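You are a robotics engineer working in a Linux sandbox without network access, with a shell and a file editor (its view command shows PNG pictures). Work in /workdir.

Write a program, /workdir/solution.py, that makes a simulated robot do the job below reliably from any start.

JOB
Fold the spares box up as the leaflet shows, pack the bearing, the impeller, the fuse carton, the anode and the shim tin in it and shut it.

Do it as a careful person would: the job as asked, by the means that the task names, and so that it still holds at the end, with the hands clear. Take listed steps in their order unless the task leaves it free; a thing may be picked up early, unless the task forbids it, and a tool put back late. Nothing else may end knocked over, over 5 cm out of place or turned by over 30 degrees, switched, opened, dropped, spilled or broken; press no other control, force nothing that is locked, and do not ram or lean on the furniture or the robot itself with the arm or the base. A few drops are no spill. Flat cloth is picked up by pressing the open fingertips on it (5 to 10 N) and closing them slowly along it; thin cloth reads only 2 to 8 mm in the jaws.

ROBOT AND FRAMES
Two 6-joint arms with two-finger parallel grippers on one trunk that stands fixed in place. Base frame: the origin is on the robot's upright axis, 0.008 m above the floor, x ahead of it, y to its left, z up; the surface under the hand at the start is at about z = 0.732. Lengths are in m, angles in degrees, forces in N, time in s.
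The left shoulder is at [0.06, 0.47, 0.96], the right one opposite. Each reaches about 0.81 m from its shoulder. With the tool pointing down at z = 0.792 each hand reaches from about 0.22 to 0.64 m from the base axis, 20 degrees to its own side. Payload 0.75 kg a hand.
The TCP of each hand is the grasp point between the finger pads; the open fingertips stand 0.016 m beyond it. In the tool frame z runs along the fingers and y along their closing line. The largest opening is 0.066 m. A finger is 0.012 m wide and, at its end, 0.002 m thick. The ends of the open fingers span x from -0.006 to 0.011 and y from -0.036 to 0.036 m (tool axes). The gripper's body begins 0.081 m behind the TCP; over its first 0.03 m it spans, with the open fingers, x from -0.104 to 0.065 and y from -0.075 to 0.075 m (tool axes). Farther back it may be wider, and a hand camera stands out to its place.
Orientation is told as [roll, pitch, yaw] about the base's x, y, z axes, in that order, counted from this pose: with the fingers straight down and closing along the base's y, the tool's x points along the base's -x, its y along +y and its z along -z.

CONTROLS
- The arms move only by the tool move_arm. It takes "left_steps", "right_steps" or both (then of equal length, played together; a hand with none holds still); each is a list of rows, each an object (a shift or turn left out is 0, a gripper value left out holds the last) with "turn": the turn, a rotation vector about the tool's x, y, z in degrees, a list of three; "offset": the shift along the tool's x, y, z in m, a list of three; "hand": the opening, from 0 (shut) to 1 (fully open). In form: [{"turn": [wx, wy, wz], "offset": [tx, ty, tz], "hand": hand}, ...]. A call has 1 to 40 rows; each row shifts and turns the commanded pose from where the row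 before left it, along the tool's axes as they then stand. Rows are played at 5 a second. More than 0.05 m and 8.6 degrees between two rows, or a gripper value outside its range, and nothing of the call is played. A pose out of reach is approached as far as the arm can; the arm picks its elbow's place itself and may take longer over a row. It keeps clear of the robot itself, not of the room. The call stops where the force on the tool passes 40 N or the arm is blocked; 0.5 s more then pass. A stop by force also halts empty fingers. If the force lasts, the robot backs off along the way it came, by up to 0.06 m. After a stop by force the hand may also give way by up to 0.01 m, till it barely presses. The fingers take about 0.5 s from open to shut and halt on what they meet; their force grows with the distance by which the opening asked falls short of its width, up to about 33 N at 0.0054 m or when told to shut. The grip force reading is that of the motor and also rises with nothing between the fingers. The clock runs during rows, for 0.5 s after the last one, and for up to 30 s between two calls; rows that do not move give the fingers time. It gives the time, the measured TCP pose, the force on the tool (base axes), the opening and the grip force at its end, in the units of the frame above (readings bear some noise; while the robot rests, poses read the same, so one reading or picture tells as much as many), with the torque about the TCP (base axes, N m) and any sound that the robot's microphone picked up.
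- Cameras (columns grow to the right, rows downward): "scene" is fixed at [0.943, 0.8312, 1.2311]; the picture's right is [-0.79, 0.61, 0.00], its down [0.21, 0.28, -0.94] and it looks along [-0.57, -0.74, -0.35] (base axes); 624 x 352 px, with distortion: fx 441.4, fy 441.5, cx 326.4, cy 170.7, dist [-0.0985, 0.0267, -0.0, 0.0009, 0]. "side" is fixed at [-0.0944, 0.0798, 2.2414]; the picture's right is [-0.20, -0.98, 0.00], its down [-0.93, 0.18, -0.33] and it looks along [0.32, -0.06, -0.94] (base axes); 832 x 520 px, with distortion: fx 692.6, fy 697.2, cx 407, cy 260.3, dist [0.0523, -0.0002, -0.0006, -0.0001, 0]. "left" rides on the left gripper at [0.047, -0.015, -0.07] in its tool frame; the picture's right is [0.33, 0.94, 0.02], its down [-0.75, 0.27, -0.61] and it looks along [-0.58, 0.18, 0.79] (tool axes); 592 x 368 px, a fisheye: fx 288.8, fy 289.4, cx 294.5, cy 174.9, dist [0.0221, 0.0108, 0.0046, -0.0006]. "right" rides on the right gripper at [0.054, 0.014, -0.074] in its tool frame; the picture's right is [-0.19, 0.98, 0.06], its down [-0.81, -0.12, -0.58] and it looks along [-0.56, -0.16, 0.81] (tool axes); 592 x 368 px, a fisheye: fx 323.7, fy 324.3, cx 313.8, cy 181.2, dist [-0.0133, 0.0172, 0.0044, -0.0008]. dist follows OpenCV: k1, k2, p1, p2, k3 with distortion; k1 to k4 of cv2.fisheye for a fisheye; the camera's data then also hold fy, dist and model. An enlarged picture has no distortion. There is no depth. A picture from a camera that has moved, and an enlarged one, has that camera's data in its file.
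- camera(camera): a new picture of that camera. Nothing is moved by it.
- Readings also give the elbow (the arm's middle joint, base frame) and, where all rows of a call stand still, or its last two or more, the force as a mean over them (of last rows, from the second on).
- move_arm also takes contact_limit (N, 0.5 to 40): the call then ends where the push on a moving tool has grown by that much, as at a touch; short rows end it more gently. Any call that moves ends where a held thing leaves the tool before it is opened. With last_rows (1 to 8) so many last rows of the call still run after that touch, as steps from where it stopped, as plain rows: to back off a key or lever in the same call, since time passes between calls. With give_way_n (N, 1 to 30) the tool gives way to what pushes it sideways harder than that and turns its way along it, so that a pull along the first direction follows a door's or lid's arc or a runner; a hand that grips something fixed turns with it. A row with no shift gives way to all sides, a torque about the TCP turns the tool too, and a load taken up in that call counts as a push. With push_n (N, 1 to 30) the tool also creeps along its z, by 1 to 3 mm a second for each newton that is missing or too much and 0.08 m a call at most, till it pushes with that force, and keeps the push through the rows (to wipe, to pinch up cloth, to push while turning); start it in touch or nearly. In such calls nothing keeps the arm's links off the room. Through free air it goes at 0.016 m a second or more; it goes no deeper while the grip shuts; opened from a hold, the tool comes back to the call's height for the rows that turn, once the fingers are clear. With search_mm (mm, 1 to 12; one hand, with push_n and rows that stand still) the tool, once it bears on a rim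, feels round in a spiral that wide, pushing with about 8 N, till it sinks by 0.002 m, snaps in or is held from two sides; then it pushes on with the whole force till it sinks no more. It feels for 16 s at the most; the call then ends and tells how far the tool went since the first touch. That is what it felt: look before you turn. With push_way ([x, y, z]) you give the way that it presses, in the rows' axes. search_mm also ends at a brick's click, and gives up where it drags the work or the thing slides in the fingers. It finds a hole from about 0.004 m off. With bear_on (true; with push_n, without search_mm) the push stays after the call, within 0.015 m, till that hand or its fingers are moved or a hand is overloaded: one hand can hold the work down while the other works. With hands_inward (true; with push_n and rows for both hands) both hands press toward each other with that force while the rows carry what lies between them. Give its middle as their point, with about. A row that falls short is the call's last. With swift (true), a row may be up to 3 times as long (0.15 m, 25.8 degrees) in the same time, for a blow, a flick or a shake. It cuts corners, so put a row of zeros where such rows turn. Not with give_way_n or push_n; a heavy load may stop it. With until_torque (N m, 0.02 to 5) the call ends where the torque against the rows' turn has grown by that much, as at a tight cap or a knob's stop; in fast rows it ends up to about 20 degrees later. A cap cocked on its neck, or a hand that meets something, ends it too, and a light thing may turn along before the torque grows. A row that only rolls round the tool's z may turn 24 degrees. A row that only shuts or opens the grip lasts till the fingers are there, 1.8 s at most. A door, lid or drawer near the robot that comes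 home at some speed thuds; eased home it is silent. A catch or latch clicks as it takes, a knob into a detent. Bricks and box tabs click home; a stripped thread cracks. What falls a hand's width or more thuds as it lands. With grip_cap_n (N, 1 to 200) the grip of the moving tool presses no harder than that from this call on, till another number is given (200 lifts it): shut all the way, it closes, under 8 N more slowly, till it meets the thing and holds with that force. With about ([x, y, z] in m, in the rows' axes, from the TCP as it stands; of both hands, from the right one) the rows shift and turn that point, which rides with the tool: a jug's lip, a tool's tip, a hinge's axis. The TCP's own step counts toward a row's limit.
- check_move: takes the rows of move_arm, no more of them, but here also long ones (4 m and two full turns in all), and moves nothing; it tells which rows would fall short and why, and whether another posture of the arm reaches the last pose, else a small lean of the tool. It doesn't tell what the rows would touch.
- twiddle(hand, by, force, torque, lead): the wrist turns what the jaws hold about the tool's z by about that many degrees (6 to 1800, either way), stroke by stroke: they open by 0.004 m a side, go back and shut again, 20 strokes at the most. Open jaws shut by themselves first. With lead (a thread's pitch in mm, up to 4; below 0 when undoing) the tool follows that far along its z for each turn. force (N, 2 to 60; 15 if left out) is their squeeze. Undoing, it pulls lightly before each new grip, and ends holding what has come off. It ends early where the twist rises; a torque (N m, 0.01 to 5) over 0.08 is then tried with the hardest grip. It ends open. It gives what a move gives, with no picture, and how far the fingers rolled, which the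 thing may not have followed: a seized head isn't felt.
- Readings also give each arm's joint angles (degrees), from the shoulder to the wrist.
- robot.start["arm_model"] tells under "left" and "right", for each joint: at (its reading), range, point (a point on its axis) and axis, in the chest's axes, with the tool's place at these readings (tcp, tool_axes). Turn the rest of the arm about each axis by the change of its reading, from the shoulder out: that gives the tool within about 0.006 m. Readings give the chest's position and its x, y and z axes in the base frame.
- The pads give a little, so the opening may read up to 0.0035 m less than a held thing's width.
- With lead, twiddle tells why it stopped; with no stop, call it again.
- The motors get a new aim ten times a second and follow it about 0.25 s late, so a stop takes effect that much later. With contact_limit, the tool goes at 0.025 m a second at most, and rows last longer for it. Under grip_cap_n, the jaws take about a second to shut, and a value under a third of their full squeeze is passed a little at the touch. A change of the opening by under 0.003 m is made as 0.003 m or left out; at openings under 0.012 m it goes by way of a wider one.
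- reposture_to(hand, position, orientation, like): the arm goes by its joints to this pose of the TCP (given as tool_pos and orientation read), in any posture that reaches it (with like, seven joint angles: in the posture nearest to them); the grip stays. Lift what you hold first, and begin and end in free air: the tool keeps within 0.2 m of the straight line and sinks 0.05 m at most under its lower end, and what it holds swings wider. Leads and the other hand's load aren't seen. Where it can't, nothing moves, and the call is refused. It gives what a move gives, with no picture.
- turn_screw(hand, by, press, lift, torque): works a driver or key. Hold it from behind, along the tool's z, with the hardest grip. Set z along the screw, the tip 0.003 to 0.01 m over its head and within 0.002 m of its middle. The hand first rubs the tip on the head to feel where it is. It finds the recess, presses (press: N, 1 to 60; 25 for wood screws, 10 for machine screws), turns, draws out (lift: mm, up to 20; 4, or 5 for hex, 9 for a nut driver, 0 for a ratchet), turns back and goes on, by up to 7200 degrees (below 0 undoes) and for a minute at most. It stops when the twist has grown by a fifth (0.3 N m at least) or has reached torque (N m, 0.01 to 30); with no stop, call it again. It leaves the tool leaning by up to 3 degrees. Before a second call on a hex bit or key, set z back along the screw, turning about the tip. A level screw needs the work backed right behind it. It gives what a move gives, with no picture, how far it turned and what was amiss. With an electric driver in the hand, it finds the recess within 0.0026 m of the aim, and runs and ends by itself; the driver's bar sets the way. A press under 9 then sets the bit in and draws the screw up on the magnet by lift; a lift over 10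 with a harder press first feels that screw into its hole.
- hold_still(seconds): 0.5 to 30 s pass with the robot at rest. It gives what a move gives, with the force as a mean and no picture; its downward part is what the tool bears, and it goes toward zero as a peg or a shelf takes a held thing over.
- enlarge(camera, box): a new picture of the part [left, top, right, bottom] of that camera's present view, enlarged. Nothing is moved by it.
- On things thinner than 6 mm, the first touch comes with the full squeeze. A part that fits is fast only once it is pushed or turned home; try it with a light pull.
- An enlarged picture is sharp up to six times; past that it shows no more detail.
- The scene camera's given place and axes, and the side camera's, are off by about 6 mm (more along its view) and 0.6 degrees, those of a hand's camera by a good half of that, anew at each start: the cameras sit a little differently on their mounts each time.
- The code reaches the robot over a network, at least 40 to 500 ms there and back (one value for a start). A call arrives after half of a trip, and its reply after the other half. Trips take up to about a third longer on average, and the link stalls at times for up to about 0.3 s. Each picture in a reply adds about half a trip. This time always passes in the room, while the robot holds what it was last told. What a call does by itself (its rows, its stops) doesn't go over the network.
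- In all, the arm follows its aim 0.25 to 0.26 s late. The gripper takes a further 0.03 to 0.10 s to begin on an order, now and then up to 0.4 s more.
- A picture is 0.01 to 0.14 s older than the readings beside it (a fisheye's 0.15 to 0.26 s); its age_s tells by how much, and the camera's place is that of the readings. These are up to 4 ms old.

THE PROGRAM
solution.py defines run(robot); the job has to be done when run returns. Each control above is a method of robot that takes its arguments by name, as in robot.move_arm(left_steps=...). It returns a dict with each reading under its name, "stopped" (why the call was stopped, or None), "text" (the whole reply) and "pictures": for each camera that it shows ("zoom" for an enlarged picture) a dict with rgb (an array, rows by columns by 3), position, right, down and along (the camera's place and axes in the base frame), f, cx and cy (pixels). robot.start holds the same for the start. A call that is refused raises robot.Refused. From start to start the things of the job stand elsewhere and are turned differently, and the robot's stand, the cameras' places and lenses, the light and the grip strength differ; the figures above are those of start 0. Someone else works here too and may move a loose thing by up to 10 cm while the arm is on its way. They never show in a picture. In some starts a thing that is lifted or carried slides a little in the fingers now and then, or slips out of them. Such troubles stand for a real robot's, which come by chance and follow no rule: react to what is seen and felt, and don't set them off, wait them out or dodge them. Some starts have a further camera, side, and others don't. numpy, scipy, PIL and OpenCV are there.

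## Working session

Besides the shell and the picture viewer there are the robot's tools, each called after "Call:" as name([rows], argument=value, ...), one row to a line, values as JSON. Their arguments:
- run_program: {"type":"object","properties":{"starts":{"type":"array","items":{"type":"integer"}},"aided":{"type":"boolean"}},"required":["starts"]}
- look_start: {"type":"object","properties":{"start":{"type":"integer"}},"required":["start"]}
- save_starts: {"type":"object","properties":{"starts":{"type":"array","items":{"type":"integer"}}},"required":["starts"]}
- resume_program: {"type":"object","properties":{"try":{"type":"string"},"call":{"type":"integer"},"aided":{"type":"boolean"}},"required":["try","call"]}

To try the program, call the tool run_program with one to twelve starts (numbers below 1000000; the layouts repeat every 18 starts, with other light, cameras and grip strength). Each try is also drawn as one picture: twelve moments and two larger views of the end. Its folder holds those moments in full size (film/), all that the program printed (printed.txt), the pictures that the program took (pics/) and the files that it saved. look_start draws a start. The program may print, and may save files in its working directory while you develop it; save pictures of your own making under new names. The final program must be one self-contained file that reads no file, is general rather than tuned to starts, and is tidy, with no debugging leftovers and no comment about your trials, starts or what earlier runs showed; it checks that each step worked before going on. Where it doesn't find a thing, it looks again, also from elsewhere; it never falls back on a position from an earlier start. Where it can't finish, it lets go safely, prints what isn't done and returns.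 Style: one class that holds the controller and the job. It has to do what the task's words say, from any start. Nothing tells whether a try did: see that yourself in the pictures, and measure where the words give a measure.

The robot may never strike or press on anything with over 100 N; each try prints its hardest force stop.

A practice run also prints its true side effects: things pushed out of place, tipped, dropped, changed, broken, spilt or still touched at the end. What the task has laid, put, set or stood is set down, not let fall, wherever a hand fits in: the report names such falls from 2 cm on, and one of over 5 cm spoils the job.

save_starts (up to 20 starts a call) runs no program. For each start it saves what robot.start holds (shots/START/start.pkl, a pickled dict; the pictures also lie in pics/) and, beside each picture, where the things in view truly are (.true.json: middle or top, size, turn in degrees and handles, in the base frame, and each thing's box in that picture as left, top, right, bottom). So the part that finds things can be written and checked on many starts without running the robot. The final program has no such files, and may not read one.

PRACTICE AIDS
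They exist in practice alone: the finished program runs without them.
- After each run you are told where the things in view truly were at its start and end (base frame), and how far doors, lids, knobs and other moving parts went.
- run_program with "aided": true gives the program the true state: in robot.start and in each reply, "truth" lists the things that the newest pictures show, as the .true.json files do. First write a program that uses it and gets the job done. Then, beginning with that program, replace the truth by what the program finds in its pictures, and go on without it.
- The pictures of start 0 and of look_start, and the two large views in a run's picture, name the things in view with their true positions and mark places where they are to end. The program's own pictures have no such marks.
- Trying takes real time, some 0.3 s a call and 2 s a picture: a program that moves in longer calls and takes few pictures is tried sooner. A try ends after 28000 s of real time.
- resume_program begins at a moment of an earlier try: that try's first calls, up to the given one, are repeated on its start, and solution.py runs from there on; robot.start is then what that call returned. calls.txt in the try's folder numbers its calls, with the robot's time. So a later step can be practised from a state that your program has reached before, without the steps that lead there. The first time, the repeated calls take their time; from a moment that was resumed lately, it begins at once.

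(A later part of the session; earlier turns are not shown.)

```bash
cd /workdir && wc -l src/*.py dev/*.py && cat build.py && cat solution.py
```

```text
   349 src/a_head.py
   196 src/a_strokes.py
   222 src/b_motion.py
   226 src/c_see.py
    25 src/d_look.py
   340 src/e_job.py
    19 dev/cal1.py
    30 dev/cal2.py
   170 dev/core.py
    26 dev/dry.py
     8 dev/ed.py
    33 dev/fake.py
    30 dev/geo.py
    20 dev/grip.py
    18 dev/hinge.py
    18 dev/id1.py
    18 dev/lay.py
    29 dev/lib0.py
    25 dev/map.py
    24 dev/mont.py
    24 dev/plan.py
    18 dev/rect.py
     5 dev/tipchk.py
    14 dev/top.py
    55 dev/vis.py
    98 dev/wrap.py
  2040 total
"""src/*.py -> main.py (and with 'final' -> solution.py)"""
import glob,sys
s=''.join(open(f).read() for f in sorted(glob.glob('/workdir/src/*.py'))).rstrip()+'\n'
open('/workdir/main.py','w').write(s)
if 'final' in sys.argv: open('/workdir/solution.py','w').write(s)
import sys; sys.path.insert(0,'/workdir/dev')
from wrap import *
def run(robot): drive(Aided(robot))
```

```bash
cd /workdir && cat src/a_head.py src/a_strokes.py
```

```text
"""Fold the spares box, pack the five spares in it and shut it.

Lengths are in mm and angles in degrees, except in the calls to the robot.
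Box frame: origin in the middle of the base panel, +X away from the robot, +Y toward the lid.
Hand frame: origin between the fingertips, z toward the wrist, y along the closing line.
"""
from itertools import product

import cv2
import numpy as np
from scipy.ndimage import map_coordinates
from scipy.optimize import least_squares
from scipy.spatial import ConvexHull, cKDTree
from scipy.spatial.transform import Rotation

LEFT, RIGHT = HANDS = ("left", "right")
OTHER = {LEFT: RIGHT, RIGHT: LEFT}
SIDES = {1: "far", -1: "near"}


def require(condition, complaint):
    if not condition:
        raise RuntimeError(complaint)


# ---------------------------------------------------------------- geometry

def sin(a):
    return np.sin(np.radians(a))


def cos(a):
    return np.cos(np.radians(a))


def atan2(y, x):
    return np.degrees(np.arctan2(y, x))


def norm(v):
    return np.linalg.norm(v, axis=-1)


def unit(v):
    return v / (norm(v)[..., None] + 1e-12)


def at(x=0, y=0, z=0):
    place = np.stack(np.broadcast_arrays(x, y, z), -1)
    frame = np.zeros(place.shape[:-1] + (4, 4)) + np.eye(4)
    frame[..., :3, 3] = place
    return frame


def turn(axis, angle):
    frame = np.zeros(np.shape(angle) + (4, 4)) + np.eye(4)
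    i, j = (axis + 1) % 3, (axis + 2) % 3
    frame[..., i, i] = frame[..., j, j] = cos(angle)
    frame[..., j, i] = sin(angle)
    frame[..., i, j] = -sin(angle)
    return frame


def rx(angle):
    return turn(0, angle)


def ry(angle):
    return turn(1, angle)


def rz(angle):
    return turn(2, angle)


def inv(frame):
    return np.linalg.inv(frame)


def apply(frame, points):
    """Points (n, 3) of one frame or of many, in the parent frame."""
    return np.asarray(points, float) @ np.swapaxes(frame[..., :3, :3], -1, -2) + frame[..., None, :3, 3]


def from_vector(v):
    frame = at(*v[:3])
    frame[:3, :3] = Rotation.from_rotvec(v[3:], degrees=True).as_matrix()
    return frame


def to_vector(frame):
    spin = Rotation.from_matrix(frame[..., :3, :3]).as_rotvec(degrees=True)
    return np.concatenate([frame[..., :3, 3], spin], -1)


def yaw(frame):
    return atan2(frame[..., 1, 0], frame[..., 0, 0])


def tool(x, y, z, lean_x=0, lean_y=0, heading=0, finger=0):
    """Hand pose with the point `finger` of its closing line at x, y, z and the wrist leaning toward +X, +Y."""
    return at(x, y, z) @ rx(np.negative(lean_y)) @ ry(lean_x) @ rz(heading) @ at(0, np.negative(finger), 0)


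def beyond(points, low, high):
    """Signed distance of points from a block."""
    out = np.maximum(low - points, points - high)
    return norm(np.maximum(out, 0)) + np.minimum(out.max(-1), 0)


# ---------------------------------------------------------------- the arms

SHOULDER = {LEFT: (60, 470, 960), RIGHT: (60, -470, 960)}
UPPER_ARM, FOREARM, WRIST_TO_TCP = (59.55, 0, 300), 300, 199.74
JOINT_SIGN = {LEFT: np.array([-1, 1, 1, -1, 1, -1]), RIGHT: np.ones(6)}
# The lower bounds of elbow and wrist keep the arm off its singular postures.
JOINT_LOW, JOINT_HIGH = np.array([-170, -100, 24, -170, 12, -170]), np.array([170, 66, 172, 170, 123, 170])
TCP_TO_HAND = at(4, 0, 16) @ ry(180)
JAWS = 66
SHOULDER_STIFFNESS = 5200  # N mm a degree
PLATE = np.array([[-400, -700, 0], [170, 700, 833]])  # the robot's own mounting plate
HOME = {LEFT: at(300, 400, 1010), RIGHT: at(300, -400, 1010)}
# Balls (x, y, z, radius) round one finger, and round the rest of the hand.
FINGER_BALLS = np.array([(0, 1, 4, 4), (2, 5, 18, 8), (4, 10, 35, 12), (7, 14, 60, 17)])
HAND_BALLS = np.array([(x, y, 101, 9) for x in (-7, 15) for y in (-66, 66)]
                      + [(4, y, 111, 20) for y in (-55, -28, 0, 28, 55)]
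                      + [(4, 0, 141, 33), (4, 0, 181, 30), (86, 0, 121, 32), (49, 0, 131, 22)])
FOREARM_BALLS = np.array([(0, 0, z, 33) for z in range(FOREARM, 0, -50)])
LOAD_BALLS = np.array([(x, y, 5, 14) for x in (-16, 16) for y in (-16, 16)])
TIP_CORNER = (-3.5, 34.7, 0)  # the corner of an open finger that stands out in its hand's pictures
FINGER_HULL = np.array([(-5, -1, -1), (6, -1, -1), (-5, 2, -1), (6, 2, -1), (-12, 3, 50), (-12, 25, 50),
                        (24, 3, 50), (24, 25, 50), (-20, 4, 72), (-20, 28, 72), (28, 4, 72), (28, 28, 72)])


def links(hand, q):
    """Frames of the elbow, the wrist and the hand for joint angles (..., 6)."""
    q = np.moveaxis(q, -1, 0)
    elbow = at(*SHOULDER[hand]) @ rz(q[0]) @ ry(q[1]) @ at(*UPPER_ARM) @ ry(q[2])
    wrist = elbow @ at(z=FOREARM) @ rz(q[3])
    return elbow, wrist, wrist @ ry(q[4]) @ rz(q[5]) @ at(z=WRIST_TO_TCP) @ TCP_TO_HAND


def forward(hand, q):
    return links(hand, q)[2]


def joints(hand, pose):
    """Joint angles for hand poses; out of reach, the elbow's goes on below its range."""
    flange = pose @ inv(at(z=WRIST_TO_TCP) @ TCP_TO_HAND)
    x, y, z = np.moveaxis(flange[..., :3, 3] - SHOULDER[hand], -1, 0)
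    upper, crank = np.hypot(UPPER_ARM[0], UPPER_ARM[2]), atan2(UPPER_ARM[0], UPPER_ARM[2])
    c = (x * x + y * y + z * z - upper ** 2 - FOREARM ** 2) / (2 * upper * FOREARM)
    bend = np.degrees(np.arccos(np.clip(c, -1, 1)))
    waist = atan2(y, x)
    shoulder = atan2(np.hypot(x, y), z) - atan2(FOREARM * sin(bend), upper + FOREARM * cos(bend)) - crank
    m = ry(-shoulder - bend - crank) @ rz(-waist) @ flange
    return np.stack([waist, shoulder, bend + crank - 60 * np.maximum(c - 1, 0),
                     atan2(m[..., 1, 2], m[..., 0, 2]), np.degrees(np.arccos(np.clip(m[..., 2, 2], -1, 1))),
                     atan2(m[..., 2, 1], -m[..., 2, 0])], -1)


def lag(hand, q, way):
    """How far gravity and friction leave each joint from its command, after it has moved that way."""
    elbow, wrist, pose = links(hand, q)
    outward = np.array([cos(q[0]), sin(q[0]), 0]) / 1000
    e, w, g = elbow[:3, 3], wrist[:3, 3], apply(pose, [(24, 0, 113)])[0]
    masses = [(.545, e), (.73, e + .625 * (w - e)), (.705, g)]
    at_shoulder, at_elbow = (9.81 * sum(m * (p - o) @ outward for m, p in masses) for o in (SHOULDER[hand], e))
    at_wrist = np.cross(g - w, [0, 0, -.0069])
    middle = [0, .35 + .152 * at_shoulder, .09 * at_elbow,
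              1.3 * wrist[:3, 2] @ at_wrist, .4 * wrist[:3, 1] @ at_wrist, 0]
    return middle - way * [.16, .64 + .074 * at_shoulder, .33 + .06 * at_elbow, .22, .3, .22]


def balls(hand, q, opening, loaded=False):
    """Centres and radii of balls round the fingers (the first eight), the hand, the forearm and a held spare."""
    elbow, _, pose = links(hand, q)
    finger = FINGER_BALLS + [0, opening / 2, 0, 0]
    lens = [(-52, 15 if hand == RIGHT else -15, 102, 22)]
    groups = [(pose, np.vstack([finger, finger * [1, -1, 1, 1], HAND_BALLS, lens])), (elbow, FOREARM_BALLS)]
    if loaded:
        groups.append((at(*np.moveaxis(pose[..., :3, 3], -1, 0)), LOAD_BALLS))
    return (np.concatenate([apply(frame, group[:, :3]) for frame, group in groups], -2),
            np.concatenate([group[:, 3] for _, group in groups]))


# ---------------------------------------------------------------- the blank

def mirrored(half):
    return half + [(-x, y) for x, y in half[::-1]]


def blank_panels():
    """name: parent, its crease (x, y, direction in which the panel leaves it), convex pieces of its outline."""
    tab = [(35.5, -180), (71, -180), (71, -185.2), (69, -188), (37.2, -188), (35.5, -185.2)]
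    panels = {
        "base": (None, (0, 0, 0), [mirrored([(96.6, -81.8), (96.6, 81.7)])]),
        "front wall": ("base", (0, -81.8, -90), [mirrored([(98.1, -131.7), (98.1, -81.8)])]),
        "wall top": ("front wall", (0, -130.6, -90), [mirrored([(94.2, -137.4), (94.2, -130.6)])]),
        "inner wall": ("wall top", (0, -137.4, -90),
                       [mirrored([(91.2, -185.2), (94, -137.4)]), tab, [(-x, y) for x, y in tab]]),
        "back wall": ("base", (0, 81.7, 90), [mirrored([(96.7, 81.7), (96.7, 131.7)])]),
        "lid": ("back wall", (0, 130.9, 90), [mirrored([(93, 130.9), (93, 284.8)])]),
        "flap": ("lid", (0, 283.8, 90), [mirrored([(87.5, 283.8), (75.7, 325.3)])])}
    for g, name in SIDES.items():
        def flip(outline):
            return [[(g * x, y) for x, y in outline]]
        side, outward = name + " side", 90 - 90 * g
        panels[side] = ("base", (g * 96.6, 0, outward), flip([(96.6, -79), (145.8, -79), (145.8, 79), (96.6, 79)]))
        panels[name + " front ear"] = (side, (0, -78.2, -90), flip(
            [(100, -138.6), (133.8, -138.6), (143.8, -119), (143.8, -78.2), (100, -78.2)]))
        panels[name + " back ear"] = (side, (0, 78.3, 90), flip(
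            [(100, 78.3), (143.8, 78.3), (143.8, 115.3), (133.8, 135.1), (100, 135.1)]))
        panels[name + " wing"] = ("lid", (g * 92, 0, outward), flip(
            [(92, 137.5), (100.5, 139), (108.5, 144.4), (117, 154), (125, 166.5), (133, 182.5), (133, 262), (92, 278)]))
    return panels


PANELS = blank_panels()
CREASE = {name: at(x, y) @ rz(a) for name, (_, (x, y, a), _) in PANELS.items()}
FROM_CREASE = {name: inv(frame) for name, frame in CREASE.items()}
PIECES = [(name, np.array([(x, y, z) for z in (-1.5, 1.5) for x, y in outline]))
          for name, (_, _, outlines) in PANELS.items() for outline in outlines]
FRONT_FOLDED = {"front wall": 89.5, "wall top": 80, "inner wall": 99, "far side": 89, "near side": 89,
                "far front ear": 90, "near front ear": 90}
LEAFLET_SIZE, LEAFLET_LEAN = (420, 300), 30


def panel_frames(angles):
    """For each panel, the frame that takes its points from the flat blank to the folded box."""
    frames = {}
    for name, (parent, _, _) in PANELS.items():
        frames[name] = frames.get(parent, np.eye(4))
        if angles.get(name):
            frames[name] = frames[name] @ CREASE[name] @ ry(-angles[name]) @ FROM_CREASE[name]
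    return frames


def prisms(frame, angles):
    frames = panel_frames(angles)
    return [apply(frame @ frames[name], corners) for name, corners in PIECES]


def rim(corners):
    """Short stretches (n, 2, 3) along the edges of both faces of a prism."""
    lines = [np.linspace(a, b, 2 + int(norm(b - a) / 3)) for face in np.split(corners, 2)
             for a, b in zip(face, np.roll(face, 1, 0))]
    return np.vstack([np.stack([line[:-1], line[1:]], 1) for line in lines])


STRETCHES = np.vstack([rim(corners) for _, corners in PIECES])
STRETCH_PANEL = np.concatenate([[list(PANELS).index(name)] * len(rim(corners)) for name, corners in PIECES])


def stretches(frame, angles, which=slice(None)):
    return apply((frame @ np.array(list(panel_frames(angles).values())))[STRETCH_PANEL[which]], STRETCHES[which])


def box_distance(points, angles, pieces=PIECES):
    """Distance of points (box frame) from the nearest panel."""
    frames = panel_frames(angles)
    return np.min([beyond(apply(inv(frames[name]), points), corners.min(0), corners.max(0))
                   for name, corners in pieces], 0)


# ---------------------------------------------------------------- the hand cameras

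def project(picture, points):
    x, y, z = np.moveaxis(points, -1, 0)
    k, r = picture["dist"], np.hypot(x, y) + 1e-9
    t = np.minimum(np.arctan2(r, z), 1.7)
    s = t * (1 + k[0] * t ** 2 + k[1] * t ** 4 + k[2] * t ** 6 + k[3] * t ** 8) / r
    return np.stack([picture["cx"] + picture["f"] * x * s, picture["cy"] + picture["fy"] * y * s], -1)


def rays(picture, pixels):
    if not len(pixels):
        return np.zeros((0, 3))
    matrix = np.array([[picture["f"], 0, picture["cx"]], [0, picture["fy"], picture["cy"]], [0, 0, 1]])
    flat = cv2.fisheye.undistortPoints(np.array(pixels, float)[:, None], matrix, np.array(picture["dist"], float))
    return unit(np.c_[flat[:, 0], np.ones(len(flat))])


def outside(sights, solids):
    """Angle (radians) by which each ray passes outside the outline of convex prisms; negative inside."""
    nearest = np.full(len(sights), np.inf)
    for size in {len(corners) for corners in solids}:
        corners = unit(np.array([c for c in solids if len(c) == size]))
        ring = np.arange(size // 2)
        ahead = np.roll(ring, 1)
        planes = unit(np.cross(corners[:, np.r_[ring, ring + size // 2, ring]],
                               corners[:, np.r_[ahead, ahead + size // 2, ring + size // 2]]))
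        planes = np.concatenate([planes, -planes], 1)
        reach = (planes @ np.swapaxes(corners, 1, 2)).max(2)
        bounding = np.argsort(reach, 1)[:, :size // 2 + 2, None]
        gaps = np.take_along_axis(planes, bounding, 1) @ sights.T - np.take_along_axis(reach[..., None], bounding, 1)
        nearest = np.minimum(nearest, gaps.max(1).min(0))
    return nearest


def match_edges(picture, view, angles, gate):
    """Pair a picture's edge points with stretches of the box's outline that are near and face the same way."""
    ends, pixel = stretches(view, angles), 1 / picture["f"]
    index = np.tile(np.arange(len(ends)), 2)
    sights, across = unit(ends.mean(1))[index], unit(np.cross(ends[:, 0], ends[:, 1]))
    outward = np.vstack([across, -across])
    bare = outside(sights + 2 * pixel * outward, prisms(view, angles)) > 1.8 * pixel
    weight = (gate + 4) * pixel / .6
    tree = cKDTree(np.c_[sights, weight * outward][bare])
    distance, nearest = tree.query(np.c_[picture["edges"], weight * picture["outward"]])
    close = distance < (gate + 4) * pixel
    return picture["edges"][close], index[bare][nearest[close]]


def fit_outline(pictures, model, spread, gates=(30, 12, 4, 2)):
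    """Fit parameters, expected within `spread` of 0, for which model(x) gives the box's views and fold angles."""
    x = np.zeros(len(spread))
    for gate in gates:
        views, angles = model(x)
        pairs = [match_edges(picture, view, angles, gate) for picture, view in zip(pictures, views)]

        def misses(v):
            views, angles = model(v)
            parts = []
            for picture, view, (sights, which) in zip(pictures, views, pairs):
                ends = stretches(view, angles, which)
                miss = picture["f"] * (sights * unit(np.cross(ends[:, 0], ends[:, 1]))).sum(1) / (gate / 3)
                parts.append(np.sign(miss) * np.sqrt(np.log1p(miss ** 2)))
            return np.concatenate([v / spread * max(gate / 6, 1), *parts])

        fit = least_squares(misses, x, x_scale=spread, max_nfev=10, ftol=1e-3)
        x = fit.x
    return x, fit.jac[len(x):], fit.fun[len(x):]


def on_plane(camera, sights, height):
    """Where rays meet a level plane."""
    way = sights @ camera[:3, :3].T
    return camera[:3, 3] + way * ((camera[2, 3] - height) / np.maximum(-way[:, 2], .02))[:, None]


def grow(mask, size):
    return cv2.dilate(mask.astype("u1"), cv2.getStructuringElement(cv2.MORPH_ELLIPSE, (size, size))) > 0


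def shrink(mask, size):
    return ~grow(~mask, size)


# ---------------------------------------------------------------- the strokes
# Each gives its variants as an array (variants, poses, 4, 4) of hand poses in the box frame, the preferred one first.

def variants(stroke, *options):
    return np.array([stroke(*choice) for choice in product(*options)])


def lid_frame(back, lid=0):
    return at(0, 81.7) @ rx(back) @ at(0, 49.2) @ rx(lid) @ at(0, -130.9)


def tipped(angle):
    return at(0, -83, angle * .7) @ rx(angle) @ at(0, 83)


def holding(xs, ys, leans, headings):
    """Both open fingertips come down on the card."""
    return variants(lambda x, y, lean, heading: tool(x, y, [75, 17, 5], 0, lean, heading), xs, ys, leans, headings)


BACK_PIN = holding((0,), (62,), (-25, -35), (-90, -75))
BACKSTOP = variants(lambda heading: tool(0, [-135, -85], [60, 40], 0, -55, heading), (90, -90))


def wall_grip(leans=(0,), headings=(0, 180)):
    """The fingers come down on both faces of the finished front wall."""
    return variants(lambda lean, x, heading: tool(x, -78.4, [75, 22], 0, lean, heading), leans, (0, -30, 30), headings)


STRADDLE_REACH = {"far side": 49, "near side": 49, "wall top": 54.6}


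def straddle(panel):
    """One fingertip pins the card inside a crease, and the other lifts the panel by its edge."""
    inside = 62 - STRADDLE_REACH[panel]
    return variants(lambda along, g: CREASE[panel] @ tool(-inside, along, 4, [0, 3, -38], 0, 90 * g, 33 * g),
                    (0, -20, 20), SIDES)


def straddle_stroke(panel, upright, roll):
    """Poses and openings of a whole straddle; it starts rolled so that the outer fingertip lies below the card's face."""
    reach, local = STRADDLE_REACH[panel], FROM_CREASE[panel] @ upright
    g, pinned = np.sign(local[1, 0]), 59.5 - reach
    up, down = np.r_[roll + np.arange(1, 5), 5, 10, 15, 21, 27, 33, 38], np.linspace(33, 5, 5)
    spans = np.sqrt(reach ** 2 - (2 + pinned * sin(up)) ** 2) + pinned * cos(up)
    spans = np.r_[[JAWS] * 3, spans, np.linspace(spans[-1] + 4, JAWS, 5)]
    inside = pinned + np.r_[[2.5] * 3, [0] * 4, 1 + .15 * up[4:], .1 * down]
    z = np.r_[60, 14, [4] * 5, [3] * 12]
    poses = CREASE[panel] @ tool(-inside, local[1, 3], z, -np.r_[[roll] * 3, up, down], 0, 90 * g, g * spans / 2)
    return poses, spans - np.r_[[0] * 3, [8] * 11, [0] * 5]


def side_sweep(g, start=15):
    """The outer finger gets under a side's raised edge and folds it well past upright."""
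    up, over = np.linspace(min(start, 70), 90, 6), np.array([110, 130, 150, 165, 140, 110, 80])
    outward = np.r_[[49 * cos(start) + 7] * 3, 40 * cos(up) - 3, 36 * cos(over) - 3 * sin(over), 18]
    z = np.r_[70, 14, 3, np.maximum(49 * sin(up) - min(49 * sin(start) + 2, 15), 3), 36 * sin(over) + 4, 70]
    return variants(lambda lean, y, heading: tool(g * (96.6 + outward), y, z, 0, lean, heading, -33 * g * sin(heading)),
                    (-12, -24), (-35, -55), (-90,))


def ear_sweep(g, end):
    """The outer finger swings an ear in; `end` is -1 at the front and 1 at the back."""
    a = np.r_[-25, np.linspace(-25, 140, 12), 115, 90, 60, 60]
    z = np.r_[80, [16 + 4 * end] * 15, 80]
    x, y = g * (100 - 45 * sin(a)), end * (78 + 45 * cos(a))
    return variants(lambda inward, lean: tool(x, y, z, -g * inward, end * lean + 4, 90 * end, -33 * g * end),
                    (0, 8), (16, 28))


EAR_PINCH = np.array([(36, 115, 75, 50), (36, 115, 22, 50), (36, 70, 22, 50), (33, 58, 22, 44), (28, 48, 22, 36),
                      (21, 42, 22, 27), (14, 39, 22, 19), (8, 38, 22, 13), (1.5, 38, 22, 3)])


def ear_pinch(g):
    """The inner finger takes a back ear on round, till the jaws press it flat against its side."""
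    inside, y, z, opening = EAR_PINCH.T
    return variants(lambda lean, heading: tool(g * (96.6 - inside + opening / 2), y, z, 0, lean, heading),
                    (20, 32), (90, -90))


def wall_lift():
    """Both fingertips slide under the raised front edge and stand the front wall up."""
    a = np.r_[0, 5, 10, 15, 22, np.arange(30, 106, 15), 85, 65, 45, 30]
    radius = np.interp(a, [0, 15, 45], [104, 95, 85])
    y, z = np.r_[[-201] * 3, -87 - radius * cos(a), -185], np.r_[50, 12, 3, np.maximum(radius * sin(a), 3), 110]
    return variants(lambda lean, heading: tool(0, y, z, 0, lean, heading), (-20, -28), (-90, 90))


def side_grip():
    return variants(lambda lean, y, heading: tool([106, 106, 97], y, [90, 50, 28], 0, lean, heading),
                    (38, 46), (25, 45), (-90, 90))


# Place of the pushing fingertip, leans, heading, opening, and by how much the jaws squeeze.
ROLL_OVER = np.array([
    (-55, -175, 115, 0, -16, -78, 66, 0), (-55, -160, 68, 0, -16, -78, 66, 0), (-55, -125, 86, -5, -10, -78, 66, 0),
    (-55, -75, 90, -15, 0, -78, 66, 0), (-55, -48, 74, -24, 8, -78, 66, 0), (-55, -40, 56, -24, 8, -78, 66, 0),
    (-55, -40, 56, -24, 8, -78, 55, 2), (-55, -40, 56, -24, 8, -78, 44, 5), (-55, -39, 56, -24, 8, -78, 44, 5),
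    (-55, -38, 38, -20, 8, -78, 44, 3), (-55, -45, 26, -20, 8, -78, 46, 0), (-55, -45, 26, -6, 0, -78, 66, 0),
    (-55, -46, 26, -4, -2, -52, 66, 0), (-55, -47, 26, -2, -4, -26, 66, 0), (-55, -48, 26, 0, -6, 0, 66, 0),
    (-55, -51, 24, 0, -6, 0, 35, 0), (-54, -58, 16, 0, 2, 0, 30, 0), (-53, -58, 10, 0, 12, 0, 30, 0),
    (-52, -63, 10, 0, 12, 0, 24, 24), (-52, -72, 10, 0, 12, 0, 16, 16), (-52, -78, 10, 0, 3, 0, 9, 9)])


def roll_over():
    """One finger rolls the front wall over while the other draws the near side upright; then both pinch it."""
    return tool(*ROLL_OVER.T[:6], ROLL_OVER[:, 6] / 2)[None]


def lid_lift():
    """The jaws take the flap of the tipped box and swing the lid and the back wall upright."""
    def stroke(lean, heading):
        back = np.array([10, 22, 36, 50, 64, 78, 91, 75, 58, 42, 42])
        lid = np.array([26, 12, 10, 9, 9, 9, 9, 6, 3, 0, 0])
        y = np.array([294, 299, 300, 300, 300, 300, 300, 298, 296, 294, 350])
        taken = at(0, -6, -2) @ tipped(19) @ lid_frame(-2, -1) @ tool(0, [380, 350, 294], [60, 0, 0], 0, 94, heading)
        return np.concatenate([taken, lid_frame(back, lid) @ tool(0, y, 0, 0, 90 + lean * back / 90, heading)])
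    return variants(stroke, (8, 16), (0, 180))


def wing_frame(g, lid, angle):
    return lid @ at(92 * g) @ ry(-g * np.asarray(angle))


def wing_lift(g, lid, start=0):
    """From the flap's side the jaws take a wing by its faces and break its crease."""
    angles, y = [start, start, 25, 40, 60, 75, 88, 70, 48, 48], np.r_[345, [251] * 8, 345]
    return variants(lambda splay, heading: wing_frame(g, lid, angles) @ at(27 * g, y) @ rz(-g * splay)
                    @ tool(0, 0, 0, 0, 90, heading), (8, 0, 20), (90 + 90 * g, 90 - 90 * g))


WING_PINCH = np.array([(45, 345, 10, 24), (45, 246, 10, 24), (26, 246, 14, 28), (14, 246, 21, 35), (0, 246, 25, 38),
                       (-14, 246, 25, 36), (-25, 246, 21, 29), (-32, 246, 15, 21), (-34, 246, 8, 13),
                       (-30, 246, 1.5, 3)])


def wing_pinch(g, lid):
    """The upper finger takes a wing on over, till the jaws press it flat against the lid."""
    outward, y, above, opening = WING_PINCH.T
    return variants(lambda splay, heading: lid @ at(g * (92 + outward), y, above - opening / 2) @ rz(splay)
                    @ tool(0, 0, 0, 0, 90, heading), (0, -12, 12), (0, 180))


def flap_fold(back, lid, start):
    """The jaws take the flap by its faces and turn it in, letting the lid sink meanwhile."""
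    angles = np.array([start, start, 25, 40, 60, 80, 95, 108, 85, 55, 55])
    sunk = np.array([0, 0, .1, .2, .3, .4, .45, .5, .3, 0, 0])
    frames = lid_frame(back * (1 - sunk), lid) @ at(0, 283.8) @ rx(angles)
    return variants(lambda x, heading: frames @ tool(x, np.r_[65, [14] * 9, 65], 0, 0, 90, heading), (0, 30, -30), (0, 180))


# Angles of back wall and lid, how far from its crease the upper finger pushes the lid, and the hand's lean.
LID_PUSH = np.array([(15, 0, 200, 72), (17, 0, 140, 72), (30, 0, 135, 76), (50, 2, 115, 70), (70, 4, 90, 62),
                     (90, 6, 62, 55), (92, 25, 57, 53), (92, 45, 55, 50), (92, 62, 56, 37)])


def lid_push():
    """The upper finger raises the lid and tips it over the box; the lower one ends behind the back wall."""
    back, lid, lever, lean = LID_PUSH.T
    tips = (lid_frame(back, lid) @ at(0, 130.9 + lever, -3))[:, :3, 3].T
    opening = np.interp(back, [30, 70], [0, JAWS])
    return variants(lambda x, heading: at(x) @ tool(*tips, 0, lean, heading, -opening / 2 * cos(heading)),
                    (0, 30, -30), (0, 180))


# Slope of the lid, angle of the flap, the lower finger's place on it, and an allowance for the arm's give.
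FLAP_TUCK = np.array([(44, 45, 29, 0), (32, 48, 29, 0), (22, 53, 29, 0), (22, 65, 29, 2), (22, 80, 29, 5), (21, 95, 29, 9),
                      (19, 104, 29, 12), (15, 104, 29, 12), (10.5, 102, 29, 12), (10, 65, 29, 4), (8, 30, 40, 0),
                      (4, 5, 40, 0), (0, -8, 40, 0)])


def flap_tuck():
    """With a fingertip on either side of the flap's crease, the jaws bend it in and take it down behind the front wall.

    The openings are given as well.
    """
    slope, angle, lever, give = FLAP_TUCK.T
    crease = at(0, give) @ lid_frame(88, 92 - slope) @ at(0, 283.8)
    upper, lower = (crease @ at(0, -20, -1.5))[:, :3, 3], (crease @ rx(angle) @ at(0, lever, -1.5))[:, :3, 3]
    openings, lean = norm(upper - lower), -atan2(*(upper - lower).T[:0:-1])
    return variants(lambda heading: tool(*upper.T, 0, lean, heading, openings / 2 * cos(heading)), (0, 180)), openings


# Length, width, and the squeeze (N) that each spare is held with.
SPARES = {"bearing": (47, 47, 25), "impeller": (46, 46, 14), "fuse carton": (56, 38, 5), "anode": (52, 30, 25),
          "shim tin": (44, 44, 14)}
SLOTS = at([50, -50, 50, -50, 0], [39, 39, -32, -32, 3], 1.5)
PITCHES = np.array([0, 12, -12, 24, -24, 35, -35, 45, -45])


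def grasp(heading, pitch, roll=0):
    """Hand pose in the frame of a spare, whose origin lies under its middle, with x along its length."""
    return at(z=12) @ rz(heading) @ ry(pitch) @ rx(roll) @ at(z=-7 + np.abs(roll) / 2.5)
```

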